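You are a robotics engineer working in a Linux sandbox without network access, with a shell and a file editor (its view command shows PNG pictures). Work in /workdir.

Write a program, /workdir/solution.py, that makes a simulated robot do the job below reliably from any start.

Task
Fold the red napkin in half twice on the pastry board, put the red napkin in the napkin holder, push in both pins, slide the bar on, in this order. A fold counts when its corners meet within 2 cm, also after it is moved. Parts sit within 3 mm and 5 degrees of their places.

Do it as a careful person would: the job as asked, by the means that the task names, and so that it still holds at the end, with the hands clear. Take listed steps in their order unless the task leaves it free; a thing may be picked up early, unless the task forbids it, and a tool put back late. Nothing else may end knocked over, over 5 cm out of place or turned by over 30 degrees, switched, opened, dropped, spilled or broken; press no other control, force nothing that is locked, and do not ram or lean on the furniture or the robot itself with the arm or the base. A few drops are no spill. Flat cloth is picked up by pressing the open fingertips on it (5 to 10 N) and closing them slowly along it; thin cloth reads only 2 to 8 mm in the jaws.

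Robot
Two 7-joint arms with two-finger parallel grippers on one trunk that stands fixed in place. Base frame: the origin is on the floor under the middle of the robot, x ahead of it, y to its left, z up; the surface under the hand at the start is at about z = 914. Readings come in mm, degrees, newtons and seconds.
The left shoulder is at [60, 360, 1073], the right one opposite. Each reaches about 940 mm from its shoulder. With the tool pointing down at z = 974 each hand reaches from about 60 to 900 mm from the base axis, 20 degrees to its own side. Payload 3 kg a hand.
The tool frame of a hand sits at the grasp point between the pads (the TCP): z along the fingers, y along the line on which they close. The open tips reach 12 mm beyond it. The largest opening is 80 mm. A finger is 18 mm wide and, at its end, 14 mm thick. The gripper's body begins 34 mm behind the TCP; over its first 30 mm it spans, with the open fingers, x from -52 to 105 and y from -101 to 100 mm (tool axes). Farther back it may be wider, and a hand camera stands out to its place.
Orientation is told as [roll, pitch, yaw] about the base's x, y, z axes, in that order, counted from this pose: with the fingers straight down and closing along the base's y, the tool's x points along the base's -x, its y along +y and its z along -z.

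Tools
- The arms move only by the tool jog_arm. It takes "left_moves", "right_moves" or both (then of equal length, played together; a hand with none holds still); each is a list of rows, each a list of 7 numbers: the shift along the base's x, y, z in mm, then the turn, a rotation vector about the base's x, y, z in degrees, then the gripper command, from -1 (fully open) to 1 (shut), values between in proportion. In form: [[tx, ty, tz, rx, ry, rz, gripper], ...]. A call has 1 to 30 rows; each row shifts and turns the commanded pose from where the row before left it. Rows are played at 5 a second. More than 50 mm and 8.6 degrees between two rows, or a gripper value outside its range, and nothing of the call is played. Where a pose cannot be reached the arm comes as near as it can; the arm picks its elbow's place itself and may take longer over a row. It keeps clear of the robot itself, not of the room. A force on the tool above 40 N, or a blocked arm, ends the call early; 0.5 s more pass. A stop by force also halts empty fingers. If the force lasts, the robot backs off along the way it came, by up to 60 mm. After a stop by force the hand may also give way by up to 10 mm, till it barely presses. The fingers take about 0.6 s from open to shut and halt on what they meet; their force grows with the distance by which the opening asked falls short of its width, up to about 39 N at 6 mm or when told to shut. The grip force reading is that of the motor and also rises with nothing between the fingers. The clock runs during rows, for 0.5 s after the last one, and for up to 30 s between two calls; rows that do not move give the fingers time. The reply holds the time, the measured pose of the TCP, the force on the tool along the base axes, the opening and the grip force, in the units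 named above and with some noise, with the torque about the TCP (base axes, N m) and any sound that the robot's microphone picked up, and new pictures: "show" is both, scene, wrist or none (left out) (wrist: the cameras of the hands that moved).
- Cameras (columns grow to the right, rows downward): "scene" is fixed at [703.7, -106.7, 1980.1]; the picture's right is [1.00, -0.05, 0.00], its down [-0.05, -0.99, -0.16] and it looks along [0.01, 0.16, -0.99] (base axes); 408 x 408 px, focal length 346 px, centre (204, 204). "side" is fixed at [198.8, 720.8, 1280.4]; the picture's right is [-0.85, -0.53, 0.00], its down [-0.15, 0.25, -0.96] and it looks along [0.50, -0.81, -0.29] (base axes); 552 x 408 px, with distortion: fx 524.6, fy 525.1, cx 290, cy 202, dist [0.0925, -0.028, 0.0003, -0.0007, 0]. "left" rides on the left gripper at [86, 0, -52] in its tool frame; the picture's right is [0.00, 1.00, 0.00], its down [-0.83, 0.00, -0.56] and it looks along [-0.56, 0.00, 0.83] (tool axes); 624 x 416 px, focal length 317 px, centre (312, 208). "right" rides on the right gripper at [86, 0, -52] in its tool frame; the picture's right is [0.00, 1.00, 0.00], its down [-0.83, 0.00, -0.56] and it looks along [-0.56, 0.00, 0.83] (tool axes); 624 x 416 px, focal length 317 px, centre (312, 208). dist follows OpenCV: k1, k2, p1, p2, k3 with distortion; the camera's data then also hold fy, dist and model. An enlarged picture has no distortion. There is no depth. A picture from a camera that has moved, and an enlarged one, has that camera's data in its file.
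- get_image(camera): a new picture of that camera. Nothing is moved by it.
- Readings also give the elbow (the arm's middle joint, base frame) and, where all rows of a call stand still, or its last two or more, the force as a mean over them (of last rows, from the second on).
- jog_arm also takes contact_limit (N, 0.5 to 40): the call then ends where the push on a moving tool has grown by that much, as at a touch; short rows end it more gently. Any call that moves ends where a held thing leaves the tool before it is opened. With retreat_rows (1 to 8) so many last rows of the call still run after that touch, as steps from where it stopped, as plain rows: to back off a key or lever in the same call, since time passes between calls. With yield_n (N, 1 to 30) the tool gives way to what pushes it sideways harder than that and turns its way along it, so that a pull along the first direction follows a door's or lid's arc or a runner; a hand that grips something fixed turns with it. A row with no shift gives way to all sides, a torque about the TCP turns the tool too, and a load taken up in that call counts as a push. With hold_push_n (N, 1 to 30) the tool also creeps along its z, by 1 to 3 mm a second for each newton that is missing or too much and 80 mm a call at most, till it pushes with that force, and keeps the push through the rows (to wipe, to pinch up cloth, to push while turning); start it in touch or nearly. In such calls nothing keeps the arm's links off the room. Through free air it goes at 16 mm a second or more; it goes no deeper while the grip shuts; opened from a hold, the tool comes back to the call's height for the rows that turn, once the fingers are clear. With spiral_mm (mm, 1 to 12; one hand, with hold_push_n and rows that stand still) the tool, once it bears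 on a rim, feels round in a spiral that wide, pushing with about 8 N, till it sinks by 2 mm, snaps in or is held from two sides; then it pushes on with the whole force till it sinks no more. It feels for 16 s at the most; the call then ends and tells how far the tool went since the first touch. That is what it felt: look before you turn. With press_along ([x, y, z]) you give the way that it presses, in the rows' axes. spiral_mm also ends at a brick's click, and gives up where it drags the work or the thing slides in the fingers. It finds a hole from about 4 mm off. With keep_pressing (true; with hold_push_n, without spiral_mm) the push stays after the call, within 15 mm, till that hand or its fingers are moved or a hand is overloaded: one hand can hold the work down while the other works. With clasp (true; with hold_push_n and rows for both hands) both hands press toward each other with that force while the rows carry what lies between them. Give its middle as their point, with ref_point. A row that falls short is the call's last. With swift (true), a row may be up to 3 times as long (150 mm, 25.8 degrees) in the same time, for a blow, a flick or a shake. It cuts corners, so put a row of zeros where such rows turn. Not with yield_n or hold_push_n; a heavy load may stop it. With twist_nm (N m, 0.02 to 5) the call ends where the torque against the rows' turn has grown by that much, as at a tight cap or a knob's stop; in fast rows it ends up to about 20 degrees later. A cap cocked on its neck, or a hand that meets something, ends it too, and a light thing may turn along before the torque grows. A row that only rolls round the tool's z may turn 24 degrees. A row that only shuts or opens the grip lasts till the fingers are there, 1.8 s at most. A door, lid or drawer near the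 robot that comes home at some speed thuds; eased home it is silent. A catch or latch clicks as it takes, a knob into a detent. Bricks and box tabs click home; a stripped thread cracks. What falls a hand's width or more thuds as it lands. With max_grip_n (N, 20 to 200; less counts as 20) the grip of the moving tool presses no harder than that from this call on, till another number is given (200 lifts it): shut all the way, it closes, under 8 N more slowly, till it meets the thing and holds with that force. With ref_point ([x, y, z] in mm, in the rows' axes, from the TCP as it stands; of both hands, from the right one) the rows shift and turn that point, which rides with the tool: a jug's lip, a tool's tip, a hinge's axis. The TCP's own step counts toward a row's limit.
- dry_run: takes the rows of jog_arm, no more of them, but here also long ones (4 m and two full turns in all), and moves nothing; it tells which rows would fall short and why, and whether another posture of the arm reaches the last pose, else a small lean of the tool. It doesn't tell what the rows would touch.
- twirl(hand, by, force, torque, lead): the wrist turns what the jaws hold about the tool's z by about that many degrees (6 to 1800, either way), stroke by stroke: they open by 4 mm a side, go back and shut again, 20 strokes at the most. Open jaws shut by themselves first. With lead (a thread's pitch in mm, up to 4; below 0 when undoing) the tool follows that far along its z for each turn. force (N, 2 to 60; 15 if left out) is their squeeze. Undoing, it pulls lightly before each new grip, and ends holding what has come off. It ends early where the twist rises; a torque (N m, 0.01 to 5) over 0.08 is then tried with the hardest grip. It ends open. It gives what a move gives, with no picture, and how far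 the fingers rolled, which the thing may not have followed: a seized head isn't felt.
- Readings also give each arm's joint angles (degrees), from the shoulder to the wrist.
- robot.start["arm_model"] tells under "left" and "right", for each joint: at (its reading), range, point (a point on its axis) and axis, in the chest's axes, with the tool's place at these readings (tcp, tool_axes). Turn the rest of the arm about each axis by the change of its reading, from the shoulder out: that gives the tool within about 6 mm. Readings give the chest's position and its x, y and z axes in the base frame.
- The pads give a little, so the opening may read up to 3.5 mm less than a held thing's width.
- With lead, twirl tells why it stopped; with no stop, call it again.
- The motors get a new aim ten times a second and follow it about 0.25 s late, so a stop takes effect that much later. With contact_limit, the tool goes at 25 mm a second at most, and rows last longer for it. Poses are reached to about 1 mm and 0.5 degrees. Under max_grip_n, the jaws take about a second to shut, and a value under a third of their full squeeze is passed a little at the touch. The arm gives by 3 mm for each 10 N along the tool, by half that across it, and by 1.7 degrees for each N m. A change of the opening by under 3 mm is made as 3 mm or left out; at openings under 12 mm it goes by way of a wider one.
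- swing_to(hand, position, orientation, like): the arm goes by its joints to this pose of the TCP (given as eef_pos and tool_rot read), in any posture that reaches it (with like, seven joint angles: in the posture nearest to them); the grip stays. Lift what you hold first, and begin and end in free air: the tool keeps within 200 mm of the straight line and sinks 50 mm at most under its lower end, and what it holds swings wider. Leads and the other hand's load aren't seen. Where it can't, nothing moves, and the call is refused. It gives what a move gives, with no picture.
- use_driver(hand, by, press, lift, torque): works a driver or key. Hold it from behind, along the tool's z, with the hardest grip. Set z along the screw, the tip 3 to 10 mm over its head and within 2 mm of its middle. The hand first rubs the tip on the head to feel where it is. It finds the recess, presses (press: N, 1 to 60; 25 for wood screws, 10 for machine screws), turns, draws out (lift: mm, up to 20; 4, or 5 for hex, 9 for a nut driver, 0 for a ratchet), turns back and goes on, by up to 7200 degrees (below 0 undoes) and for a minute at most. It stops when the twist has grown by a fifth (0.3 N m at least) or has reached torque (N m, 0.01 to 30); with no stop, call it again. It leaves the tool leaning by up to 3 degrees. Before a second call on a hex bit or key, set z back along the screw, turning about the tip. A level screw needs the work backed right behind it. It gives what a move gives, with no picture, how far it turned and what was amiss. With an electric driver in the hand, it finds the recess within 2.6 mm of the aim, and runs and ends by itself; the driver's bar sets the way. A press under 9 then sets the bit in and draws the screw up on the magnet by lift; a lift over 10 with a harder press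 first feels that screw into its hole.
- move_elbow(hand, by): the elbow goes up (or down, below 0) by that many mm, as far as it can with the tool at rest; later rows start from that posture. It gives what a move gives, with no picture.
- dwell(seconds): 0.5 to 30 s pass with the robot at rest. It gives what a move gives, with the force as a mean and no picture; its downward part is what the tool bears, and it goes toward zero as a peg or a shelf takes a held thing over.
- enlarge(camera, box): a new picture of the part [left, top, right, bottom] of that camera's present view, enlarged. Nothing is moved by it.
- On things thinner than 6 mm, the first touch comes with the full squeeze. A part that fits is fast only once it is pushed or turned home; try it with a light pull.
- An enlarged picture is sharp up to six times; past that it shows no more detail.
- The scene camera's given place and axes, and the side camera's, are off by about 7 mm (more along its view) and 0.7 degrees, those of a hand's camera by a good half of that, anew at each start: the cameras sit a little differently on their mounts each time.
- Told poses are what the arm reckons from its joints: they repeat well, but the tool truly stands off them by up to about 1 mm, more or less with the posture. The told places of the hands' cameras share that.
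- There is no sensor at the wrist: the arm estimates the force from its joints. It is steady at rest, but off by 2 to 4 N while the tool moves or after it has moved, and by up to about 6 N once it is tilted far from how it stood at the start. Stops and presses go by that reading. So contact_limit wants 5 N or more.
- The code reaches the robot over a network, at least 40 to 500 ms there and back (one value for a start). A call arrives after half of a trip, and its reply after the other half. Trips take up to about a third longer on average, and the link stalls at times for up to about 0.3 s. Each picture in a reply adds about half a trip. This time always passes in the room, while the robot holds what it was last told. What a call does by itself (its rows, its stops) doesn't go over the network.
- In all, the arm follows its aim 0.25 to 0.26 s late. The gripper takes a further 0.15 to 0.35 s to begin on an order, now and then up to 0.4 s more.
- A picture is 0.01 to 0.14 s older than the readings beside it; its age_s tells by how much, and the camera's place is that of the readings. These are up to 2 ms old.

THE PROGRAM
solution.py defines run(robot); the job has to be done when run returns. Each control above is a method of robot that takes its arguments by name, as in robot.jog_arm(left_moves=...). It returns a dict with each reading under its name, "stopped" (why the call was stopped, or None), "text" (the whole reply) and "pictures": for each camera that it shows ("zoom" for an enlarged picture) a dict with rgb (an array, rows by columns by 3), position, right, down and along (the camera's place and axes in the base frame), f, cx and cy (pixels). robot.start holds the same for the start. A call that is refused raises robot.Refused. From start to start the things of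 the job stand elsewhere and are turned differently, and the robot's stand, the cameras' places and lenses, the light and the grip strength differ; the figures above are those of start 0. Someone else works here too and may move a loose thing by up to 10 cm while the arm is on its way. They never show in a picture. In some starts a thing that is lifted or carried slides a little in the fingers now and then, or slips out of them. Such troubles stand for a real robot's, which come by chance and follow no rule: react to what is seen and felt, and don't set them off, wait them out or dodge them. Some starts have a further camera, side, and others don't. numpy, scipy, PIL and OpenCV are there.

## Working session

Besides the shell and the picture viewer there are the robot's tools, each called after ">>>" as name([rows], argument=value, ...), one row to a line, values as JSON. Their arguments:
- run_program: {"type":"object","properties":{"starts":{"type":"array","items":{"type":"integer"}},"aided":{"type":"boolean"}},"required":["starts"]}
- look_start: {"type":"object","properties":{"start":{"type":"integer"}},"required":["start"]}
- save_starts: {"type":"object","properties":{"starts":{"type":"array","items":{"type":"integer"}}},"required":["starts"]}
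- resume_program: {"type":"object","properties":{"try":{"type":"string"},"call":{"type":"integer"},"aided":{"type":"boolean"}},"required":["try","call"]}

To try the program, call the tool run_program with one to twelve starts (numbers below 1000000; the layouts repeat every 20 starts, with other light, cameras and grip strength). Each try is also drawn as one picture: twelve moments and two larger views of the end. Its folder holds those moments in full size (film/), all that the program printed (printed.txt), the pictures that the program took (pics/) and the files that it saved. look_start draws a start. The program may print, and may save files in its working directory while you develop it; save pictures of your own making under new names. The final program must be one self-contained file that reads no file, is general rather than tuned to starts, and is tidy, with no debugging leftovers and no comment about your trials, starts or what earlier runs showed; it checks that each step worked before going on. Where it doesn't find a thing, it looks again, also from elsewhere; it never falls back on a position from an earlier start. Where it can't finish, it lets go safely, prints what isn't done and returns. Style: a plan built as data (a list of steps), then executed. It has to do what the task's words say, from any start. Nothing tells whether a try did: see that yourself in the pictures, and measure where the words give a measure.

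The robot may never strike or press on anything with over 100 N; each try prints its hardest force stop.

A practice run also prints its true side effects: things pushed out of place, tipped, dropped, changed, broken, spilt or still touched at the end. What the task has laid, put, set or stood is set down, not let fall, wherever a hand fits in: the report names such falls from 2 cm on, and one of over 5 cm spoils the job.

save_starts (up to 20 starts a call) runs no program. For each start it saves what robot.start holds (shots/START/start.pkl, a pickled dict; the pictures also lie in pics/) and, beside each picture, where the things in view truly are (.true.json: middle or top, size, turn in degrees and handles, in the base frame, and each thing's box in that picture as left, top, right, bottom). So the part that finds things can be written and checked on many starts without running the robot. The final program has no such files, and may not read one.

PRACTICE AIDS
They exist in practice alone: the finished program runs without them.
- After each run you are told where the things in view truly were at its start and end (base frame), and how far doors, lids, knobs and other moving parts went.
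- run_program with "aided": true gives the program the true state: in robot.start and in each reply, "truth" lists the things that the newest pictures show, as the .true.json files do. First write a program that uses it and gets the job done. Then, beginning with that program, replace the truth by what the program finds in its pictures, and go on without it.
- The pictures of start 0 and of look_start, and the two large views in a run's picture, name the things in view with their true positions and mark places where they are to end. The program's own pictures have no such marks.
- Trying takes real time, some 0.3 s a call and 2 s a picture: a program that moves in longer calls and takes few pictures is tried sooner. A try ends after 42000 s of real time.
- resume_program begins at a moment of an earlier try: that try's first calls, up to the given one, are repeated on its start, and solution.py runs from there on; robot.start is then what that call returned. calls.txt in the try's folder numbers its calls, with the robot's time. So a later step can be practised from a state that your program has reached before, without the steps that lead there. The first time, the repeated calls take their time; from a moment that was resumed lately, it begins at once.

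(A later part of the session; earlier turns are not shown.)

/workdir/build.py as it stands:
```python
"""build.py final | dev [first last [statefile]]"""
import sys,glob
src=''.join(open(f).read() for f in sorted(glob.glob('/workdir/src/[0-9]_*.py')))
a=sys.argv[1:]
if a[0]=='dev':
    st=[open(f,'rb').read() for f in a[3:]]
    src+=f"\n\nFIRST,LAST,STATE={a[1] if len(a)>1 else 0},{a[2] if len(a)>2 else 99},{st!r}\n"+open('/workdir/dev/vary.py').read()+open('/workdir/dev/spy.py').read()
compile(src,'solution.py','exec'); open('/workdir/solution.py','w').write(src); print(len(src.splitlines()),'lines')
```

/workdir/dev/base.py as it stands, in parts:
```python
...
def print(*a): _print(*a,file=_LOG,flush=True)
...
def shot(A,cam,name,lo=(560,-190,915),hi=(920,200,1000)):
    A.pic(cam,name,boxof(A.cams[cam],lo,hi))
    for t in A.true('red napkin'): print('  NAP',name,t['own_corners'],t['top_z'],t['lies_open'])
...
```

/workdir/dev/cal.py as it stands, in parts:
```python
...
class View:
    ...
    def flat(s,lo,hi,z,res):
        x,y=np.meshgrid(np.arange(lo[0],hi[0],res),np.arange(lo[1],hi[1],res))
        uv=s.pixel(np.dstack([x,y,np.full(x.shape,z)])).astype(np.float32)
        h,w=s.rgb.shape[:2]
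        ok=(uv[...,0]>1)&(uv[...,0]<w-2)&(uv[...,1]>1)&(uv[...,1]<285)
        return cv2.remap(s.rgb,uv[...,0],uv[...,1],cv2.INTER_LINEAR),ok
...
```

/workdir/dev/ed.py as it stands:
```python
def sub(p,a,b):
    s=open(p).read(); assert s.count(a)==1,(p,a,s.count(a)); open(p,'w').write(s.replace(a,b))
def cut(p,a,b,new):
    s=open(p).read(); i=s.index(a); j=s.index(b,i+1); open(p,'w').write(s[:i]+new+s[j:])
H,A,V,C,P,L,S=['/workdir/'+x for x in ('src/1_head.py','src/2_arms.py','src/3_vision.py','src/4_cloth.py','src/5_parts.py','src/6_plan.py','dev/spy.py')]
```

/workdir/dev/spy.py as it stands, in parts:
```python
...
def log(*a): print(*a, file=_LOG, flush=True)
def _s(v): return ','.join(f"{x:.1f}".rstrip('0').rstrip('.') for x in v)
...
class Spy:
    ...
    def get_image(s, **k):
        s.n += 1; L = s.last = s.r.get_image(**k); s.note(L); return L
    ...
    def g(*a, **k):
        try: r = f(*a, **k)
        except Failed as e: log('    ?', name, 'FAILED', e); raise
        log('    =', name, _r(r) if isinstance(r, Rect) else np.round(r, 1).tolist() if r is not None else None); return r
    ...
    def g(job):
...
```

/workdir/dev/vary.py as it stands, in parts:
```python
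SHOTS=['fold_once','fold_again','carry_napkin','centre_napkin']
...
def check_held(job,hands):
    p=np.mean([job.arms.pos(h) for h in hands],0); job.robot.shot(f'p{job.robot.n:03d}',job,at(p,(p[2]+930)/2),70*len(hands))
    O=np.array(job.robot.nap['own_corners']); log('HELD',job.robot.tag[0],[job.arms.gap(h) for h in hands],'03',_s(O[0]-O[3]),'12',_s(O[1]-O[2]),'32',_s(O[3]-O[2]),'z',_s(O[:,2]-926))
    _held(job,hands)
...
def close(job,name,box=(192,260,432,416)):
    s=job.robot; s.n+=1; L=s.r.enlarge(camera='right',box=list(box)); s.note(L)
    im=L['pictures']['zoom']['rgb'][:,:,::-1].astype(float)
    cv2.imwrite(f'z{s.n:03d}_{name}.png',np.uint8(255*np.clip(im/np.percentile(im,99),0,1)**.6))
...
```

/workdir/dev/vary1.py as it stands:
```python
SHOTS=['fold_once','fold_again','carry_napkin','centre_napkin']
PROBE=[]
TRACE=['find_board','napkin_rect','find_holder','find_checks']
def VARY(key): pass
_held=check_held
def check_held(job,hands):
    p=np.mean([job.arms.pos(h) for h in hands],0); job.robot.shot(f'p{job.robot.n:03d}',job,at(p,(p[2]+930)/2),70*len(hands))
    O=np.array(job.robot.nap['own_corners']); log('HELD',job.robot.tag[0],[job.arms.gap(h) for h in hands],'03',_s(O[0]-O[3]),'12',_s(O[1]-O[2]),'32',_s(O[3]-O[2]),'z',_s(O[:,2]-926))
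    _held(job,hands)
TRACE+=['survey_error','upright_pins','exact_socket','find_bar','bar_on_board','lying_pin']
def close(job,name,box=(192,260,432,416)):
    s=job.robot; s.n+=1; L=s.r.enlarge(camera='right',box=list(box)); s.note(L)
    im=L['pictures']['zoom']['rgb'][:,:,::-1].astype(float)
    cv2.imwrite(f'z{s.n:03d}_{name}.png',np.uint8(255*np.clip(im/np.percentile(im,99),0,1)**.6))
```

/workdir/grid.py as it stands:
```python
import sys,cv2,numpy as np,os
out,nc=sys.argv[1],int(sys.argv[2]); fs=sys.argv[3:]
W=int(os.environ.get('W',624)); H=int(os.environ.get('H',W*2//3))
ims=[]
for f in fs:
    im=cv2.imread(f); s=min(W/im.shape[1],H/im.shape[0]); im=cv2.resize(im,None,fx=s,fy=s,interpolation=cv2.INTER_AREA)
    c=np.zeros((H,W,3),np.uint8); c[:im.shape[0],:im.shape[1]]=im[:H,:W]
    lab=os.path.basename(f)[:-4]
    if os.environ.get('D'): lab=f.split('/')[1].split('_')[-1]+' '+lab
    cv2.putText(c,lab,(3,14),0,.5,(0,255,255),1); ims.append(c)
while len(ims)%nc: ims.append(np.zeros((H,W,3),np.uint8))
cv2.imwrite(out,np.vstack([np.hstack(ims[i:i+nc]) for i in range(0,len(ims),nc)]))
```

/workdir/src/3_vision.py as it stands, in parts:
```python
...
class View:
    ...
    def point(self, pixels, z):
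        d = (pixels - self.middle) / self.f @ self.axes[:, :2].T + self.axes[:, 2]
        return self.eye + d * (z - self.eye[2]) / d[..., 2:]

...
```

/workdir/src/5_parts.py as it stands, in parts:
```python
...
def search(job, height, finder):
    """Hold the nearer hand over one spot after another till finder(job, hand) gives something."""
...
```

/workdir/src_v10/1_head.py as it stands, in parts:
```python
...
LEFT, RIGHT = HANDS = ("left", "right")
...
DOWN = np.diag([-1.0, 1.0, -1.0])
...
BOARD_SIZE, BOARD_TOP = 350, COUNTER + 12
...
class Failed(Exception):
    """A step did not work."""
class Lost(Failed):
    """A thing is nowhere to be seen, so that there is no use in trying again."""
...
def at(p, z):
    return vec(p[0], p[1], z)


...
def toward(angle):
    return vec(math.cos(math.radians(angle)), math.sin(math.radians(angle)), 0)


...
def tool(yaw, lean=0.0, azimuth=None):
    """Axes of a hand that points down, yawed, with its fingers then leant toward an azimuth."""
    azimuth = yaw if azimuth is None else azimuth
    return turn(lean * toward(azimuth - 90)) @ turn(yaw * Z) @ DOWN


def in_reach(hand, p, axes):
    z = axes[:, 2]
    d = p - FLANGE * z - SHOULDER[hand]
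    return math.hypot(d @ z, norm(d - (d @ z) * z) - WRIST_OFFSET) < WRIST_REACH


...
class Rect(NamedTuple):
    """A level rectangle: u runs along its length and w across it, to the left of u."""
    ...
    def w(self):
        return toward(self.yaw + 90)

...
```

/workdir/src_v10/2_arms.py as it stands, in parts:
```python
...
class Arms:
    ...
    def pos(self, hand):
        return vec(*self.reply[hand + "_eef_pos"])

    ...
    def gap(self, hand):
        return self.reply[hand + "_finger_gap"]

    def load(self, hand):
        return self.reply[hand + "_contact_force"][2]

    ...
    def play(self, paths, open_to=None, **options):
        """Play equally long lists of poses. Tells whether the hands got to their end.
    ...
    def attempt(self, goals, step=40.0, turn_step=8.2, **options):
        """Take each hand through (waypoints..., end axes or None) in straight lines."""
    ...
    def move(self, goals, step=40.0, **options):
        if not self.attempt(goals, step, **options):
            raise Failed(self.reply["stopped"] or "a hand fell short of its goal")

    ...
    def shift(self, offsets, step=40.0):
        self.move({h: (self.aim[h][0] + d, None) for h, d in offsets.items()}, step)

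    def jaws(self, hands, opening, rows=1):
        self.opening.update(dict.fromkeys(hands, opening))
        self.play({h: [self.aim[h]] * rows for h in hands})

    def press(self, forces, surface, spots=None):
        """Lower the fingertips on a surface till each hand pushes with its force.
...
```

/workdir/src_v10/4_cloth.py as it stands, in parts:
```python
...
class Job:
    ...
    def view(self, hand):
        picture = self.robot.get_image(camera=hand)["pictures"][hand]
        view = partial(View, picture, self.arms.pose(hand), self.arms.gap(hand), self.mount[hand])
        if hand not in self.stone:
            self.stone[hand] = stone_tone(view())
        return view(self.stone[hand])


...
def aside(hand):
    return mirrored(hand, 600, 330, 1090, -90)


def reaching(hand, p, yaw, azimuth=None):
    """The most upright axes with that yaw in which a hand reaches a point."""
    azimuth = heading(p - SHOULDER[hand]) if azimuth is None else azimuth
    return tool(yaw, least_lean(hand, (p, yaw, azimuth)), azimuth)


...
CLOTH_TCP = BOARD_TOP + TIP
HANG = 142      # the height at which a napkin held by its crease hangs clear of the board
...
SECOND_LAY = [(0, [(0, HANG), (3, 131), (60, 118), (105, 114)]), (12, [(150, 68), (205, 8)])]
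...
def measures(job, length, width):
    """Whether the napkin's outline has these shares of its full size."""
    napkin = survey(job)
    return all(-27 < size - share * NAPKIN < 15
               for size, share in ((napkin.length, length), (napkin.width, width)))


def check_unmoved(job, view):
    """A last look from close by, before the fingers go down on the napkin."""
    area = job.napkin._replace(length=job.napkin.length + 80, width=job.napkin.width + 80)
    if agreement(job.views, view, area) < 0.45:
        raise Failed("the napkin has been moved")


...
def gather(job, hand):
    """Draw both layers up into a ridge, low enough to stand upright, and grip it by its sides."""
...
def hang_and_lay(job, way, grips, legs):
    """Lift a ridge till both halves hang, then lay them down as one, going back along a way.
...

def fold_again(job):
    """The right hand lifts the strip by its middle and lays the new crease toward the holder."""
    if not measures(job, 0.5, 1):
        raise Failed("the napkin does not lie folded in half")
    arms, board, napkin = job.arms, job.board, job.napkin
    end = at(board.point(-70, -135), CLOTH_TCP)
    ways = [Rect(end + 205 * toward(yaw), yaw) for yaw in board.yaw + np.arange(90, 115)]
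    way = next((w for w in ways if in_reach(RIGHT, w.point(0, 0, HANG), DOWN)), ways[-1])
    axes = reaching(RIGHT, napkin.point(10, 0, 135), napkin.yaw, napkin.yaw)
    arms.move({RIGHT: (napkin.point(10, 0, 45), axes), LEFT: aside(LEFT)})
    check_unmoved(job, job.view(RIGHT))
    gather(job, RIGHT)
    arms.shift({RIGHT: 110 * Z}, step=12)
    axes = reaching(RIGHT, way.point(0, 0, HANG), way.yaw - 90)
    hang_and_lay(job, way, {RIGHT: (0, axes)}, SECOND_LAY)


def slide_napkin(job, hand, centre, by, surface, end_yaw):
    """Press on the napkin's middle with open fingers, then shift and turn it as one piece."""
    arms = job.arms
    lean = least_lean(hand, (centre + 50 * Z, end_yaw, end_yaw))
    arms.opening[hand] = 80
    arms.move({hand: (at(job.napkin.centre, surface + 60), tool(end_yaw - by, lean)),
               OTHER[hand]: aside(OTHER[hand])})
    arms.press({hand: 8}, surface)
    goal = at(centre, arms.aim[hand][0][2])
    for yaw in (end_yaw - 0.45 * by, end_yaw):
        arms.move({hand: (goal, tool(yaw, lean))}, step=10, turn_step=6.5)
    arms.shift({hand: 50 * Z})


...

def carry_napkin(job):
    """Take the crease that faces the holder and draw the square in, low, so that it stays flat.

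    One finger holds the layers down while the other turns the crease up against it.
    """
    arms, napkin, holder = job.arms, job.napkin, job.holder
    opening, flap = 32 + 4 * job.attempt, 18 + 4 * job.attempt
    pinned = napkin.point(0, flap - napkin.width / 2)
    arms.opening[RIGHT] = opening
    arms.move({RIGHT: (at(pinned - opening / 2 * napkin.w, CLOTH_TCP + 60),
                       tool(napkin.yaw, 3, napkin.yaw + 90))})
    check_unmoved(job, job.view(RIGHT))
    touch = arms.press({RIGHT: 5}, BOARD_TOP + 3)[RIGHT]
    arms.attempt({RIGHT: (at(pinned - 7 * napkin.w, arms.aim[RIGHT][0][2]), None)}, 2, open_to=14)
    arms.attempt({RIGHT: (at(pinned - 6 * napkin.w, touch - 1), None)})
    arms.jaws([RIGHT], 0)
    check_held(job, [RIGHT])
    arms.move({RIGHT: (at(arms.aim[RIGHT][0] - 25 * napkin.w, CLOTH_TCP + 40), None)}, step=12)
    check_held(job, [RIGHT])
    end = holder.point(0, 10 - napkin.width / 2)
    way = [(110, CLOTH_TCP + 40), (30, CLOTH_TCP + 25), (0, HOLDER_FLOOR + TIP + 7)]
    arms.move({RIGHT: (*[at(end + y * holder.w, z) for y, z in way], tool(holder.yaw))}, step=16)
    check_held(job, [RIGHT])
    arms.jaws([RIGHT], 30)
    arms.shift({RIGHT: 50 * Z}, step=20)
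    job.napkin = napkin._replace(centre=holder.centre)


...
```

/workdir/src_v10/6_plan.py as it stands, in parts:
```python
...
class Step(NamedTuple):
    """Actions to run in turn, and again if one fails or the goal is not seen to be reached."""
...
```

```bash
cd /workdir && cat > dev/f3.py <<'EOF'
import re,glob,sys,numpy as np
for d in sorted(sum([glob.glob(a) for a in sys.argv[1:]],[])):
    t=open(d+'/log.txt').read()
    if 'ACT fold_again' not in t: continue
    s=t.split('ACT fold_again')[1].split('ACT ')[0]
    o=[];p=None;nap=None
    for l in s.splitlines():
        m=re.search(r'\| r ([-\d.,]+) r([-\d,]+)',l)
        if m: p=np.array(m.group(1).split(','),float); rot=m.group(2)
        if 'T red napkin' in l: nap=np.array([c.split(',') for c in l.split()[3:7]],float); top=float(l.split()[8])
        if l.startswith('HELD') and len(o)<2: o.append(f"z{p[2]:.0f} r{rot:9s} ap{top-p[2]:.0f} g{l.split()[2][1:-1]} "+' '.join(f"{c[0]:3.0f},{c[1]:3.0f}" for c in (nap-p)[[0,3,1,2]]))
        if l.startswith('RES'): o.append(l.split()[3])
    print(d[5:].replace('_start','/').ljust(8),' | '.join(o))
EOF
python3 dev/f3.py 'runs/065*' 'runs/068*' 'runs/063*'
```

```text
063/105  z1061 r-0,-0,-3  ap5 g4.0  80, 36  83, 35  80,-44  84,-45 | z1052 r-0,-0,-3  ap5 g4.0  73, 62  85, 54  59, 60  87, 41 | 31
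063/107  z1062 r0,-0,-3   ap0 g3.8  82, 32  85, 33  78,-30  81,-48 | z1053 r-0,0,3    ap-0 g3.8  76, 55  76, 59  70, 51  80, 44 | 14
063/112  z1062 r0,-0,1    ap2 g3.0  51, 46  83, 48  77,-30  75,-41 | z1054 r0,-0,13   ap2 g3.0  73, 67  73, 70  63, 62  78, 41 | 25
063/122  z1061 r0,0,-1    ap2 g3.6  78, 54  83, 54  83,-34  86,-34 | z1053 r0,0,11    ap2 g3.6  57, 93  61, 96  51, 71  54, 74 | 11
063/26   z1062 r-0,0,-1   ap2 g2.9  87, 45  90, 45  90,-42  94,-43 | z1053 r0,0,9     ap2 g2.9  76, 51  70, 57  70, 51  89, 51 | 23
063/27   z1060 r0,0,-2    ap3 g3.4  80, 42  83, 41  80,-30  82,-43 | z1053 r0,0,3     ap2 g3.4  64, 70  64, 75  55, 66  79, 48 | 30
063/42   z1061 r0,0,-1    ap2 g3.0  81, 47  86, 46  82,-36  86,-35 | z1053 r0,0,12    ap2 g3.0  36, 89  56, 89  41, 26  68, 19 | 70
063/46   z1061 r0,0,-2    ap2 g4.2  49, 40  79, 48  77,-30  81,-44 | z1052 r0,0,8     ap2 g4.2  66, 60  71, 60  64, 54  73, 48 | 11
063/54   z1061 r-0,-0,1   ap3 g4.1  76, 43  79, 42  81,-29  84,-42 | z1052 r0,-0,13   ap2 g4.1  53, 67  52, 72  44, 63  83, 42 | 43
063/6    z1063 r0,-0,1    ap5 g3.1  76, 46  80, 44  79,-24  80,-34 | z1053 r0,-0,8    ap4 g3.1  61, 63  66, 64  55, 58  86, 27 | 44
063/67   z1062 r0,-0,-4   ap1 g3.3  80, 30  84, 29  76,-29  80,-47 | z1053 r0,-0,3    ap1 g3.3  75, 54  77, 56  69, 50  80, 38 | 16
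063/7    z1062 r-0,0,-4   ap2 g4.1  79, 50  82, 50  80,-39  85,-38 | z1053 r0,0,3     ap1 g4.1  33, 96  21, 99  56, 72  72, 66 | 7
065/101  z1052 r0,-0,3    ap16 g2.7  67, 34  69, 32  70,-10  74,-26 | z1051 r-0,-0,10  ap16 g2.7  65, 37  66, 39  61, 35  68, 30 | 9
065/105  z1053 r0,0,-3    ap11 g2.9  70, 27  72, 26  65,-28  66,-45 | z1052 r0,0,-3    ap11 g2.9  73, 19  74, 21  68, 16  73, 11 | 7
065/109  z1054 r0,-0,-1   ap12 g2.9  66, 25  68, 24  64,-19  66,-35 | z1053 r-0,0,-1   ap12 g2.9  67, 24  68, 27  63, 23  67, 18 | 5
065/150  z1053 r0,0,2     ap13 g2.9  67, 34  70, 33  70,-11  74,-30 | z1052 r0,0,2     ap12 g2.9  70, 30  70, 35  65, 29  72, 25 | 6
065/151  z1053 r-0,0,2    ap13 g2.7  67, 28  70, 27  67,-17  71,-29 | z1053 r0,0,2     ap12 g2.7  69, 24  70, 28  65, 24  71, 18 | 9
065/152  z1052 r0,0,2     ap14 g3.1  64, 29  68, 28  67,-12  70,-29 | z1052 r0,0,13    ap14 g3.1  61, 36  61, 40  59, 34  66, 30 | 10
065/153  z1053 r0,0,4     ap14 g2.9  67, 26  70, 25  66,-13  70,-28 | z1052 r0,0,4     ap15 g2.9  69, 24  72, 23  65, 23  71, 18 | 7
065/155  z1053 r-0,0,-0   ap12 g2.9  68, 30  71, 30  69,-18  72,-36 | z1052 r0,-0,4    ap13 g2.9  69, 31  69, 35  65, 30  71, 25 | 9
065/158  z1053 r-0,0,3    ap13 g3.1  67, 31  69, 30  68,-15  71,-29 | z1052 r0,0,10    ap12 g3.1  66, 36  66, 38  61, 35  68, 30 | 8
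065/42   z1052 r-0,0,-1   ap14 g2.6  68, 30  70, 28  67,-24  72,-24 | z1052 r-0,0,12   ap13 g2.6  62, 37  62, 38  59, 35  68, 22 | 15
065/54   z1052 r0,0,1     ap15 g2.9  65, 29  69, 28  67,-11  70,-28 | z1053 r0,0,13    ap14 g2.9  62, 31  63, 35  59, 29  66, 25 | 8
068/101  z1053 r0,-0,4    ap12 g2.7  67, 31  70, 30  68,-20  71,-33 | z1051 r-0,0,10   ap13 g2.7  64, 39  64, 40  59, 37  65, 34 | 6
068/150  z1053 r0,0,3     ap13 g2.9  67, 30  66, 40  70,-14  73,-29 | z1051 r0,0,2     ap14 g2.9  70, 29  69, 37  66, 28  71, 24 | 6
068/151  z1053 r0,-0,2    ap12 g2.7  66, 30  68, 30  67,-14  70,-34 | z1051 r0,-0,2    ap11 g2.7  69, 28  69, 32  65, 28  71, 20 | 9
068/152  z1055 r0,0,2     ap11 g3.1  65, 29  69, 29  68,-18  71,-33 | z1053 r0,0,14    ap11 g3.1  61, 40  61, 42  59, 38  65, 35 | 9
068/153  z1052 r0,0,3     ap14 g2.9  67, 32  70, 32  69,-11  73,-27 | z1052 r0,0,3     ap15 g2.9  70, 22  71, 26  65, 22  71, 18 | 8
068/156  z1052 r0,-0,1    ap14 g2.8  65, 30  69, 29  65,-15  68,-34 | z1052 r0,-0,10   ap14 g2.8  62, 29  64, 32  59, 27  66, 22 | 8
068/200  z1053 r-0,-0,0   ap13 g2.8  68, 27  71, 27  68,-15  70,-32 | z1053 r0,-0,17   ap13 g2.8  58, 46  60, 48  55, 44  62, 41 | 6
068/201  z1053 r0,0,3     ap14 g2.9  66, 32  69, 31  69,-10  73,-30 | z1052 r0,0,10    ap13 g2.9  65, 36  66, 39  61, 34  68, 31 | 6
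068/202  z1053 r0,-0,-0   ap14 g2.7  65, 26  69, 25  65,-16  68,-34 | z1052 r0,0,12    ap13 g2.7  62, 34  63, 38  60, 32  68, 26 | 11
068/203  z1052 r0,-0,1    ap14 g2.7  66, 31  68, 30  67,-20  71,-28 | z1053 r0,-0,1    ap13 g2.7  69, 25  70, 26  65, 24  71, 17 | 10
068/204  z1053 r0,0,-0    ap8 g2.4  59, 39  59, 33  65,-37  73,-20 | z1051 r0,0,-1    ap10 g2.4  65, 39  55, 43  62, 35  74,  3 | 40
068/42   z1052 r-0,0,-1   ap13 g3.0  68, 26  71, 25  66,-21  68,-37 | z1051 r0,0,12    ap13 g3.0  63, 38  64, 40  60, 35  65, 34 | 5
```

```bash
cd /workdir && python3 - <<'EOF'
exec(open('dev/ed.py').read())
s=open(C).read()
if 'def grip_crease' not in s:
    a=s.index('def fold_again'); b=s.index('def slide_napkin')
    s=s[:a]+'''def lay_toward_holder(job, legs):
    """The right hand lays the hanging napkin on the board, with its crease toward the holder."""
    end = at(job.board.point(-70, -135), CLOTH_TCP)
    ways = [Rect(end + 205 * toward(yaw), yaw) for yaw in job.board.yaw + np.arange(90, 115)]
    way = next((w for w in ways if in_reach(RIGHT, w.point(0, 0, HANG), DOWN)), ways[-1])
    axes = reaching(RIGHT, way.point(0, 0, HANG), way.yaw - 90)
    hang_and_lay(job, way, {RIGHT: (0, axes)}, legs)


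def fold_again(job):
    """The right hand lifts the strip by its middle."""
    if not measures(job, 0.5, 1):
        raise Failed("the napkin does not lie folded in half")
    arms, napkin = job.arms, job.napkin
    axes = reaching(RIGHT, napkin.point(10, 0, 135), napkin.yaw, napkin.yaw)
    arms.move({RIGHT: (napkin.point(10, 0, 45), axes), LEFT: aside(LEFT)})
    check_unmoved(job, job.view(RIGHT))
    gather(job, RIGHT)
    arms.shift({RIGHT: 110 * Z}, step=12)
    lay_toward_holder(job, SECOND_LAY)


def grip_crease(job):
    """One finger holds the layers down while the other turns the crease up against it."""
    arms, napkin = job.arms, job.napkin
    opening, flap = 32 + 4 * job.attempt, 18 + 4 * job.attempt
    pinned = napkin.point(0, flap - napkin.width / 2)
    arms.opening[RIGHT] = opening
    arms.move({RIGHT: (at(pinned - opening / 2 * napkin.w, CLOTH_TCP + 60),
                       tool(napkin.yaw, 3, napkin.yaw + 90))})
    check_unmoved(job, job.view(RIGHT))
    touch = arms.press({RIGHT: 5}, BOARD_TOP + 3)[RIGHT]
    arms.attempt({RIGHT: (at(pinned - 7 * napkin.w, arms.aim[RIGHT][0][2]), None)}, 2, open_to=14)
    arms.attempt({RIGHT: (at(pinned - 6 * napkin.w, touch - 1), None)})
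    arms.jaws([RIGHT], 0)
    check_held(job, [RIGHT])


'''+s[b:]
    a=s.index('def carry_napkin'); b=s.index('    arms.move({RIGHT: (at(arms.aim[RIGHT][0] - 25 * napkin.w')
    s=s[:a]+'''def carry_napkin(job):
    """Draw the square into the holder by its crease, low, so that it stays flat."""
    arms, napkin, holder = job.arms, job.napkin, job.holder
    grip_crease(job)
'''+s[b:]
    open(C,'w').write(s)
EOF
cp dev/vary1.py dev/vary.py; cat >> dev/vary.py <<'EOF'
def lay_again(job):
    arms,napkin=job.arms,job.napkin
    grip_crease(job)
    p=arms.aim[RIGHT][0]
    arms.move({RIGHT:(p+25*napkin.w+70*Z,p+75*napkin.w+125*Z,None)},step=12); check_held(job,[RIGHT])
    arms.move({RIGHT:(p+100*napkin.w+170*Z,None)},step=12)
    lay_toward_holder(job,[(0,[(0,HANG+25)]),(0,[(8,HANG+6),(25,135),(60,122),(105,116)]),(12,[(150,70),(205,8)])])
SHOTS.append('lay_again')
TEST=[Step('x',[survey,lay_again,survey],tries=1)]
EOF
python3 build.py dev 0 99 runs/068_start204/state_58.pkl; for s in 105 112 26 27 42 54 6; do grep "STEP put the napkin" runs/063_start$s/log.txt; done; sed -n 55,60p runs/068_start204/calls.txt | cut -c1-150
```

```text
1514 lines
STEP put the napkin in the holder call 62
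STEP put the napkin in the holder call 60
STEP put the napkin in the holder call 65
STEP put the napkin in the holder call 62
STEP put the napkin in the holder call 63
STEP put the napkin in the holder call 61
STEP put the napkin in the holder call 66
55 77.9 s enlarge
56 80.9 s jog_arm
57 81.0 s get_image
58 81.2 s get_image
59 83.6 s jog_arm
60 83.7 s get_image
```

>>> resume_program(try="068_start204", call=58, aided=true)

```text
start 204: the program ran to its end; ended at 115 s after 25 calls; force stops 0; side effects: none; picture: runs/069_start204/film.png
truly, at the start (base frame, mm): red napkin middle [714.0, 8.0, 928.0], its own corners [[561.0, 148.0, 927.0], [568.0, -133.0, 927.0], [864.0, -136.0, 926.0], [859.0, 158.0, 927.0]], 98% lying open; pastry board top [716.0, 43.0, 926.0], turned -91.0 degrees; napkin holder top [690.0, -300.0, 922.0], turned 0.0 degrees; weight bar middle [689.0, 304.0, 923.0], turned 2.0 degrees; brass pin middle [613.0, 409.0, 946.0], turned -127.0 degrees; brass pin middle [654.0, 379.0, 946.0], turned -127.0 degrees; pastry board middle [716.0, 43.0, 920.0], turned -91.0 degrees; napkin holder middle [690.0, -300.0, 927.0], turned 0.0 degrees; bottle stopper middle [661.0, 253.0, 924.0], turned -174.0 degrees; pin block middle [634.0, 394.0, 924.0], turned -37.0 degrees; cutlery drawer middle [736.0, -255.0, 786.0], slid to 0.0 (shut 0.0, open 380.0)
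truly, at the end (base frame, mm): red napkin middle [613.0, -22.0, 944.0], its own corners [[666.0, 9.0, 927.0], [653.0, 9.0, 927.0], [682.0, -21.0, 927.0], [667.0, 16.0, 928.0]], 15% lying open; pastry board top [716.0, 43.0, 926.0], turned -91.0 degrees; napkin holder top [690.0, -300.0, 922.0], turned 0.0 degrees; weight bar middle [689.0, 304.0, 923.0], turned 2.0 degrees; brass pin middle [613.0, 409.0, 946.0], turned -127.0 degrees; brass pin middle [654.0, 379.0, 946.0], turned -127.0 degrees; pastry board middle [716.0, 43.0, 920.0], turned -91.0 degrees; bottle stopper middle [661.0, 253.0, 924.0], turned -174.0 degrees; napkin holder middle [690.0, -300.0, 927.0], turned 0.0 degrees; towel drawer middle [737.0, 172.0, 787.0], slid to 0.0 (shut 0.0, open 380.0); pin block middle [634.0, 394.0, 924.0], turned -37.0 degrees; cutlery drawer middle [736.0, -255.0, 786.0], slid to 0.0 (shut 0.0, open 380.0)
truly, parts that move: cutlery drawer slides from 0 (shut) to 380 (open) mm: 0 at the start, 0 to 0 on the way, 0 at the end; towel drawer slides from 0 (shut) to 380 (open) mm: 0 at the start, 0 to 0 on the way, 0 at the end; wrap drawer slides from 0 (shut) to 380 (open) mm: 0 at the start, 0 to 0 on the way, 0 at the end
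x: a hand fell short of its goal
Not done: x
```

```bash
cd /workdir && R=runs/069_start204; sed -n '/ACT lay_again/,$p' $R/log.txt | cut -c1-230 | tail -26; D=1 W=390 python3 grid.py v/g.png 4 $R/s_*.png
```

```text
  #7 t=88.3/5 | r 635.8,-113,940.9 r3,0,0 F-2.2,0.4,0.5 g32.4  
  #8 t=89.1/4 | r 636,-113.2,940 r3,0,0 F-2.7,1.1,3.5 g32.4  
  #9 t=90.7/9 | r 635.9,-105,940.2 r3,-0,1 F-3.6,-3.1,4.6 g13.8  
  #10 t=91.5/4 | r 635.7,-103.5,940.6 r3,0,1 F-4.2,-2.3,2.8 g14.0  
  #11 t=92.7/8 | r 635.8,-103.5,940.5 r3,0,1 F-4.2,-1.9,3.3 g1.6  
      T red napkin 707,41,927 705,38,927 725,10,927 701,33,930 top 956.0 open 0.26
HELD l [1.6] 03 6,8,-3 12 -20,28,0 32 -24,23,3 z 1,1,1,4
  #13 t=96.2/24 | r 634.9,-28.6,1064.5 r3,0,1 F-2,-1.8,-0.5 g1.6  
      T red napkin 703,23,928 701,21,927 716,-25,927 703,9,928 top 1065.0 open 0.14
HELD l [1.6] 03 0,14,0 12 -15,46,0 32 -13,34,1 z 2,1,1,2
  #15 t=98.7/15 | r 635.3,-3.2,1110.4 r3,0,1 F-0.6,-2,-0.1 g1.6  
      T red napkin 667,22,928 654,22,927 689,-6,956 690,13,957 top 1111.0 open 0.11
HELD l [1.6] 03 -23,9,-29 12 -35,28,-29 32 1,19,1 z 2,1,30,31
  #17 t=100.4/6 | r 635.2,-3.4,1109.1 r3,0,1 F0.3,-2.8,0.4 g1.6  
   >> right hand out of reach, approached as far as the arm can: row 1 (row 1: the arm would meet the other arm; short by 12.0 mm and 0.0 degrees)
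FAIL lay_again Failed('a hand fell short of its goal') 
      T red napkin 667,22,928 654,22,927 688,-4,955 689,14,955 top 1110.0 open 0.11
RES lay_again spread 51 -21,26,-27 -34,26,-28 0,0,0 1,18,0
  #19 t=101.3/3 | l 699.8,130.1,1129.5 r0,-0,-90 F-0.2,0.4,0.5 g79.9  
  #20 t=102.1/2 | l 699.8,130.1,1129.5 r0,-0,-90 F-0.2,0.6,0.7 g79.9  
  #21 t=108.7/33 | r 635.6,-3.2,989.8 r3,0,1 F-3.4,-2.7,-0.4 g1.6 {'contact_limit': 7} 
  #22 t=112.0/21 | r 635.5,-2.7,946.1 r3,0,1 F-1.2,-1.6,1.9 g1.6 {'contact_limit': 7} stopped in row 14 (right hand): the force on the tool changed by as much as was asked; the commanded pose now lies on the row's line, as far alo
   >> stopped in row 14 (right hand): the force on the tool changed by as much as was asked; the commanded pose now lies on the row's line, as far along as the tool got
  #23 t=113.4/10 | r 635.8,-3.2,946.1 r3,0,1 F-2.2,-0.5,1.2 g31.6  
  #24 t=114.6/8 | r 635.6,-4.3,1039.5 r3,0,1 F0.4,-0.7,-0.7 g31.6  
END real 166
```

View /workdir/v/g.png

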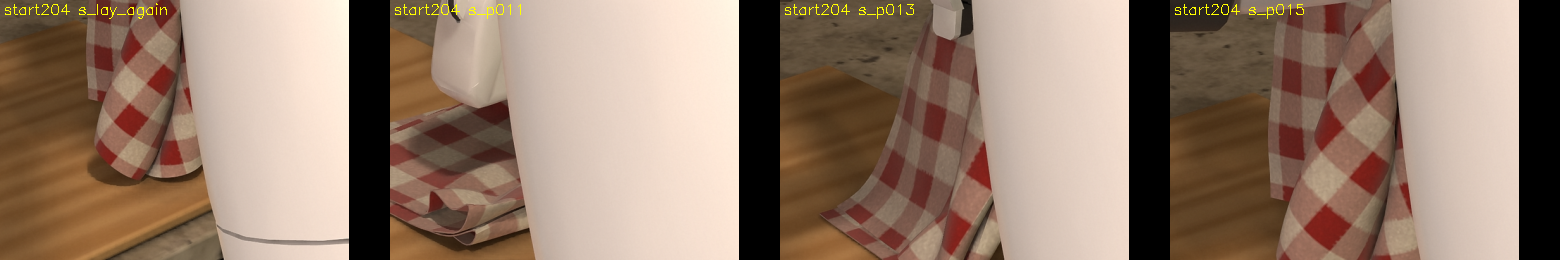

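```bash
cd /workdir && cat > dev/f4.py <<'EOF'
import re,glob,sys,numpy as np
for d in sorted(sum([glob.glob(a) for a in sys.argv[1:]],[])):
    t=open(d+'/log.txt').read()
    if 'ACT fold_again' not in t: continue
    s=t.split('ACT fold_again')[1].split('ACT ')[0]
    rows=re.findall(r't=([\d.]+)/\d+ .*?\| r ([-\d.,]+) r[-\d,]+ F([-\d.,]+) g([\d.]+)',s.replace('/ | r','/0 | r')) or []
    rows=[m.groups() for m in (re.search(r't=([\d.]+)/.*\| r ([-\d.,]+) r[-\d,]+ F([-\d.,]+) g([\d.]+)',l) for l in s.splitlines()) if m]
    k=next((i for i,r in enumerate(rows) if 40<float(r[3])<55),None)
    if k is None: continue
    top=re.findall(r'top ([\d.]+) open',s)
    res=re.search(r'RES fold_again (\S+ \S+)',s).group(1)
    f=lambda r:f"z{r[1].split(',')[2]:6s}F{r[2].split(',')[2]:5s}g{r[3]:5s}"
    print(d[5:].replace('_start','/').ljust(8),'free',rows[1][2].split(',')[2].ljust(5),' | '.join(f(r) for r in rows[k-1:k+4]),f"ap{float(top[0])-float(rows[k+3][1].split(',')[2]):.0f}",f"dt{float(rows[k][0])-float(rows[k-1][0]):.1f}",res)
EOF
python3 dev/f4.py 'runs/064*' 'runs/065*' 'runs/068*'
```

```text
064/107  free -0.2  z940.2 F8.7  g79.9  | z940.3 F9    g48.6  | z942.5 F0.4  g48.6  | z942.7 F0.7  g2.7   | z1053.2F0.3  g2.7   ap15 dt4.3 spread 8Traceback (most recent call last):
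  File "/workdir/dev/f4.py", line 13, in <module>
    print(d[5:].replace('_start','/').ljust(8),'free',rows[1][2].split(',')[2].ljust(5),' | '.join(f(r) for r in rows[k-1:k+4]),f"ap{float(top[0])-float(rows[k+3][1].split(',')[2]):.0f}",f"dt{float(rows[k][0])-float(rows[k-1][0]):.1f}",res)
                                                                                                                                                         ~~~~^^^^^
IndexError: list index out of range
```

```bash
cd /workdir && sed -i 's/if k is None: continue/if k is None or k+3>=len(rows): continue/' dev/f4.py && python3 dev/f4.py 'runs/064*' 'runs/065*' 'runs/068*'
```

```text
064/107  free -0.2  z940.2 F8.7  g79.9  | z940.3 F9    g48.6  | z942.5 F0.4  g48.6  | z942.7 F0.7  g2.7   | z1053.2F0.3  g2.7   ap15 dt4.3 spread 8
064/122  free -1.4  z940   F6.4  g80.1  | z940   F5.1  g49.8  | z943.3 F-3.5 g49.8  | z944.3 F-1.1 g2.7   | z1052.9F-1.8 g2.7   ap13 dt3.2 spread 9
064/26   free -1.1  z939.9 F7.2  g80.1  | z939.9 F6.9  g48.6  | z943.5 F-1.2 g48.4  | z944   F0.7  g2.9   | z1053.8F-0.3 g2.9   ap12 dt3.9 spread 10
064/27   free 0.6   z940   F8.7  g80.0  | z940.1 F7.2  g54.6  | z955.1 F-0.7 g54.6  | z954.8 F-1.3 g20.5  | z944.6 F1.2  g20.5  ap101 dt3.5 spread 9
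064/46   free 0.5   z939.8 F10.2 g80.0  | z939.8 F8.9  g49.0  | z943   F-1.1 g48.5  | z943.3 F-0.9 g3.0   | z1053.4F0.3  g3.0   ap14 dt2.6 spread 8
064/54   free 0.5   z939.6 F8.4  g79.6  | z939.6 F7.5  g54.0  | z955.5 F-0.5 g55.8  | z955.1 F0.1  g19.8  | z944.4 F0.3  g19.8  ap103 dt4.0 spread 11
064/6    free 0     z939.5 F8.3  g55.3  | z954.2 F0    g54.7  | z954   F-0.2 g19.7  | z944   F-1.1 g19.7  | z939.6 F6.6  g19.7  ap108 dt1.2 spread 9
064/67   free 0.3   z940   F7.9  g79.6  | z940   F8.1  g49.3  | z943.1 F-0.4 g49.1  | z944   F0.8  g2.6   | z1053.5F-0.8 g2.6   ap12 dt3.0 spread 7
064/7    free 2.2   z939.9 F10.7 g80.0  | z940   F7.7  g48.7  | z943.8 F1    g48.7  | z944.6 F1.8  g2.9   | z1054.4F0.2  g2.9   ap12 dt2.8 spread 9
065/101  free 1.9   z939.4 F9.9  g80.1  | z939.4 F10.7 g47.1  | z941.2 F-1   g46.8  | z941.4 F-0.5 g2.7   | z1051.8F-0.4 g2.7   ap16 dt4.0 spread 9
065/105  free 1.1   z939.6 F9.7  g80.0  | z939.7 F8.3  g47.5  | z942.7 F0    g47.5  | z944   F1.8  g2.9   | z1052.7F0.1  g2.9   ap11 dt3.0 spread 7
065/109  free 0.8   z939.9 F9.2  g79.9  | z939.9 F8.4  g47.5  | z943.3 F0.1  g47.2  | z943.5 F0.7  g2.9   | z1054  F-1.1 g2.9   ap12 dt2.8 spread 5
065/150  free 0.6   z939.2 F9.3  g80.0  | z939   F7.3  g47.7  | z942.6 F-0.3 g47.2  | z943.7 F-0.7 g2.9   | z1053.4F-0.8 g2.9   ap13 dt3.2 spread 6
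065/151  free 0.6   z939.9 F8.8  g79.6  | z939.9 F7.8  g46.9  | z942.9 F-1   g46.6  | z943.2 F-0.6 g2.7   | z1053  F-1.7 g2.7   ap13 dt3.1 spread 9
065/152  free 2.5   z939.2 F10.1 g80.1  | z939.2 F12   g47.2  | z942.4 F2.6  g46.9  | z942.5 F2.8  g3.1   | z1052.5F0.6  g3.1   ap14 dt4.4 spread 10
065/153  free -1.1  z939.7 F7.1  g79.9  | z939.7 F6.6  g47.0  | z943   F-1.3 g46.8  | z943.1 F-1.4 g2.9   | z1053.1F-2.6 g2.9   ap14 dt4.4 spread 7
065/155  free 0.8   z939.1 F9.5  g79.8  | z939.4 F7.7  g47.8  | z942.3 F-1.8 g47.6  | z943.5 F0.4  g2.9   | z1052.7F-0.8 g2.9   ap12 dt3.8 spread 9
065/158  free -0.9  z939.6 F8    g79.6  | z939.6 F7.1  g47.6  | z942.3 F-1.3 g47.6  | z943.3 F-1.6 g3.1   | z1052.6F0.2  g3.1   ap13 dt4.4 spread 8
065/42   free -0.1  z939   F8.4  g79.9  | z939.1 F8.6  g47.9  | z942.1 F0.7  g47.5  | z942.8 F2.4  g2.6   | z1052.3F0.5  g2.6   ap14 dt4.8 spread 15
065/54   free 1     z939.8 F9.2  g79.9  | z939.8 F9.1  g47.3  | z941.7 F0.6  g47.2  | z941.9 F1.2  g2.9   | z1052.3F-0.8 g2.9   ap15 dt4.4 spread 8
068/101  free 0.6   z939.6 F8.2  g80.1  | z939.6 F7.3  g47.4  | z942.8 F-0.5 g47.1  | z943.3 F1.1  g2.7   | z1052.6F0.2  g2.7   ap12 dt4.8 spread 6
068/150  free 1.5   z939.1 F10.5 g79.8  | z939.3 F8.5  g47.9  | z942.5 F-1.2 g47.7  | z942.6 F-0.6 g2.9   | z1052.8F-1.3 g2.9   ap13 dt3.1 spread 6
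068/151  free -0.5  z939.8 F8.1  g79.9  | z939.8 F7.4  g47.3  | z943.5 F-1.1 g46.9  | z944   F0.1  g2.7   | z1053.4F-0.1 g2.7   ap12 dt3.8 spread 9
068/152  free 0     z939.4 F8.6  g80.1  | z939.4 F7.8  g46.5  | z944.2 F1.1  g46.5  | z944.5 F2.1  g3.1   | z1055.1F2.3  g3.1   ap11 dt4.1 spread 9
068/153  free -0.8  z939.7 F8    g79.7  | z939.7 F7    g47.5  | z941.7 F-2.2 g47.0  | z942   F-1.6 g2.9   | z1052  F-1.3 g2.9   ap14 dt2.8 spread 8
068/156  free -0.5  z939.7 F7.2  g80.1  | z939.7 F8.4  g46.5  | z942.5 F-0.3 g46.5  | z942.9 F-0.2 g2.8   | z1051.9F-0.8 g2.8   ap14 dt4.8 spread 8
068/200  free -1    z939   F8.2  g80.0  | z939.3 F6.6  g46.5  | z943   F-1.4 g46.2  | z943.4 F-0.7 g2.8   | z1053  F-1.2 g2.8   ap13 dt3.6 spread 6
068/201  free 1.4   z939.5 F10.1 g79.5  | z939.6 F9    g47.6  | z942.6 F1    g47.3  | z942.7 F1.3  g2.9   | z1053.2F0.1  g2.9   ap14 dt3.9 spread 6
068/202  free 0.3   z939.9 F7.9  g80.0  | z939.9 F6.4  g48.2  | z943.3 F-0.4 g47.8  | z943.4 F0    g2.7   | z1053.2F-0.9 g2.7   ap14 dt3.1 spread 11
068/203  free 0.7   z939.2 F9.8  g80.0  | z939.2 F9.7  g47.1  | z941.6 F-0.5 g46.9  | z942.5 F-0.5 g2.7   | z1052.4F1.6  g2.7   ap14 dt4.6 spread 10
068/204  free 1.5   z940.1 F10.5 g79.9  | z940.1 F10.3 g48.3  | z943.5 F-0.7 g48.1  | z946.6 F4.2  g3.2   | z1052.9F-0.5 g2.4   ap8 dt9.2 spread 40
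068/42   free -0.7  z939.2 F8    g79.9  | z939.2 F6.5  g47.9  | z941.8 F-1.2 g47.9  | z942.8 F-0.1 g3.0   | z1052.3F-2   g3.0   ap13 dt3.6 spread 5
```

```bash
cd /workdir && cp dev/vary1.py dev/vary.py; cat >> dev/vary.py <<'EOF'
def pic(job,name):
    p=job.arms.pos(RIGHT); job.robot.shot(f'p{job.robot.n:03d}_{name}',job,at(p,940),50); close(job,name,(152,200,472,416))
def gather(job, hand):
    arms = job.arms
    touch = arms.press({hand: 9}, BOARD_TOP + 1)[hand]
    arms.play({hand: [arms.aim[hand]] * 9}, open_to=48)
    arms.move({hand: (at(arms.aim[hand][0], touch + 5), None)}, step=6)
    pic(job,'gathered')
    arms.jaws([hand], 0)
    pic(job,'shut')
    arms.shift({hand:30*Z},step=12)
    pic(job,'up')
    raise Lost('stop')
def back_off(job): pass
TEST=[Step('x',[fold_again],tries=1)]
EOF
python3 build.py dev 0 99 runs/068_start204/state_38.pkl
```

```text
1520 lines
```

>>> resume_program(try="068_start204", call=38, aided=true)

```text
start 204: the program ran to its end; ended at 59 s after 19 calls; force stops 0; side effects: check napkin is still touched; picture: runs/070_start204/film.png
truly, at the start (base frame, mm): red napkin middle [714.0, 8.0, 928.0], its own corners [[561.0, 148.0, 927.0], [568.0, -133.0, 927.0], [864.0, -136.0, 926.0], [859.0, 158.0, 927.0]], 98% lying open; pastry board top [716.0, 43.0, 926.0], turned -91.0 degrees; napkin holder top [690.0, -300.0, 922.0], turned 0.0 degrees; weight bar middle [689.0, 304.0, 923.0], turned 2.0 degrees; brass pin middle [613.0, 409.0, 946.0], turned -127.0 degrees; brass pin middle [654.0, 379.0, 946.0], turned -127.0 degrees; pastry board middle [716.0, 43.0, 920.0], turned -91.0 degrees; napkin holder middle [690.0, -300.0, 927.0], turned 0.0 degrees; bottle stopper middle [661.0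, 253.0, 924.0], turned -174.0 degrees; pin block middle [634.0, 394.0, 924.0], turned -37.0 degrees; cutlery drawer middle [736.0, -255.0, 786.0], slid to 0.0 (shut 0.0, open 380.0)
truly, at the end (base frame, mm): red napkin middle [666.0, 45.0, 938.0], its own corners [[734.0, 159.0, 927.0], [736.0, -73.0, 927.0], [747.0, -58.0, 927.0], [736.0, 161.0, 928.0]], 41% lying open; pastry board top [716.0, 43.0, 926.0], turned -91.0 degrees; napkin holder top [690.0, -300.0, 922.0], turned 0.0 degrees; weight bar middle [689.0, 304.0, 923.0], turned 2.0 degrees; brass pin middle [613.0, 409.0, 946.0], turned -127.0 degrees; brass pin middle [654.0, 379.0, 946.0], turned -127.0 degrees; pastry board middle [716.0, 43.0, 920.0], turned -91.0 degrees; pin block middle [634.0, 394.0, 924.0], turned -37.0 degrees; bottle stopper middle [661.0, 253.0, 924.0], turned -174.0 degrees; towel drawer middle [737.0, 172.0, 787.0], slid to 0.0 (shut 0.0, open 380.0); napkin holder middle [690.0, -300.0, 927.0], turned 0.0 degrees; cutlery drawer middle [736.0, -255.0, 786.0], slid to 0.0 (shut 0.0, open 380.0); wrap drawer middle [740.0, 527.0, 789.0], slid to 0.0 (shut 0.0, open 380.0); tea towel middle [960.0, 501.0, 917.0], its own corners [[793.0, 615.0, 915.0], [795.0, 611.0, 917.0], [802.0, 612.0, 918.0], [807.0, 612.0, 920.0]], 27% lying open
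truly, parts that move: cutlery drawer slides from 0 (shut) to 380 (open) mm: 0 at the start, 0 to 0 on the way, 0 at the end; towel drawer slides from 0 (shut) to 380 (open) mm: 0 at the start, 0 to 0 on the way, 0 at the end; wrap drawer slides from 0 (shut) to 380 (open) mm: 0 at the start, 0 to 0 on the way, 0 at the end
x: stop
Not done: x
```

```bash
cd /workdir && R=runs/070_start204; grep "#\|T red" $R/log.txt | cut -c1-150; D=1 W=520 python3 grid.py v/g.png 3 $R/s_p*.png $R/z*.png
```

```text
      T red napkin 737,199,927 733,-97,926 736,-100,927 738,198,927 top 931.0 open 0.53
  #1 t=46.0/2 | l 699.9,130.1,1130.6 r0,-0,-90 F-0.1,0.6,-1 g79.9 | r 700.1,-131.4,1130 r0,0,90 F-2.1,0.8,0 g79.9  
  #4 t=49.7/4 | l 600,330.1,1090.9 r0,-0,-90 F0.6,-1.4,-1.1 g79.9 | r 672.4,47.3,972.4 r-0,0,-0 F-1.8,-2.2,-0.2 g79.9  
  #6 t=50.9/3 | r 672.4,47.3,943.9 r-0,0,-0 F-2.1,-0.4,-0.1 g79.9  
  #7 t=52.2/7 | r 672.8,47.2,940.1 r0,-0,-0 F-3.8,-2.8,8.5 g79.9  
  #8 t=54.8/21 | r 673.3,47.9,940.1 r0,-0,-0 F-2.2,-3.1,7.7 g48.3  
  #9 t=55.8/7 | r 672.4,47.6,943.5 r0,-0,-0 F-3.5,-1.4,1.4 g48.1  
      T red napkin 737,184,927 734,-80,927 737,-83,927 739,183,927 top 951.0 open 0.46
  #12 t=57.5/7 | r 672.6,48.3,946.7 r0,-0,-0 F-4.4,-1.4,4.8 g3.2  
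      T red napkin 736,177,927 734,-80,927 742,-69,927 737,175,927 top 965.0 open 0.44
  #15 t=59.0/10 | r 672.1,47,973.1 r0,-0,-0 F-3.4,-1.2,-1.6 g2.4  
      T red napkin 734,159,927 736,-73,927 747,-58,927 736,161,928 top 986.0 open 0.41
```

View /workdir/v/g.png

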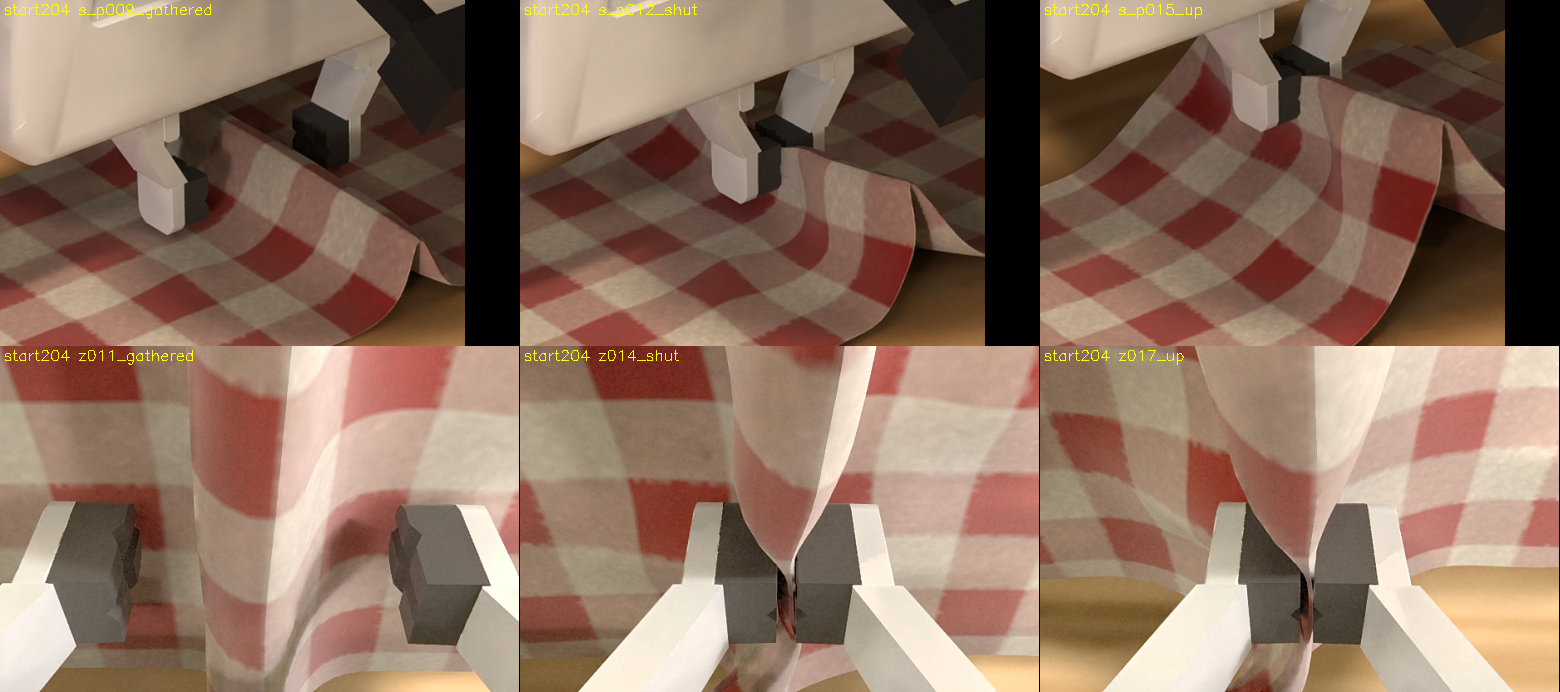

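```bash
cd /workdir && cat > dev/gv.sh <<'EOF'
# gv.sh SKIM [extra python]
cp dev/vary1.py dev/vary.py; cat >> dev/vary.py <<EOT
def probe(job,name):
    job.robot.get_image(camera='side'); O=np.array(job.robot.nap['own_corners']); p=job.arms.pos(RIGHT)
    log('PR',name,'z%.1f F%.1f g%.1f ap%.0f'%(p[2],job.arms.load(RIGHT),job.arms.gap(RIGHT),job.robot.nap['top_z']-p[2]),'03',_s(O[0]-O[3]),'12',_s(O[1]-O[2]),'y',_s(O[:,1]-p[1]))
SKIM,TO=$1,48
def gather(job, hand):
    arms = job.arms
    touch = arms.press({hand: 9}, BOARD_TOP + 1)[hand]
    arms.play({hand: [arms.aim[hand]] * int((80-TO)/3.5)}, open_to=TO)
    arms.move({hand: (at(arms.aim[hand][0], touch + SKIM), None)}, step=6)
    probe(job,'gathered')
    shut(job,hand)
    probe(job,'shut')
def shut(job,hand): job.arms.jaws([hand], 0)
def back_off(job): pass
TEST=[Step('x',[fold_again],tries=1)]
$2
EOT
EOF
sh dev/gv.sh 9; python3 build.py dev 0 99 runs/068_start204/state_38.pkl
```

```text
1521 lines
```

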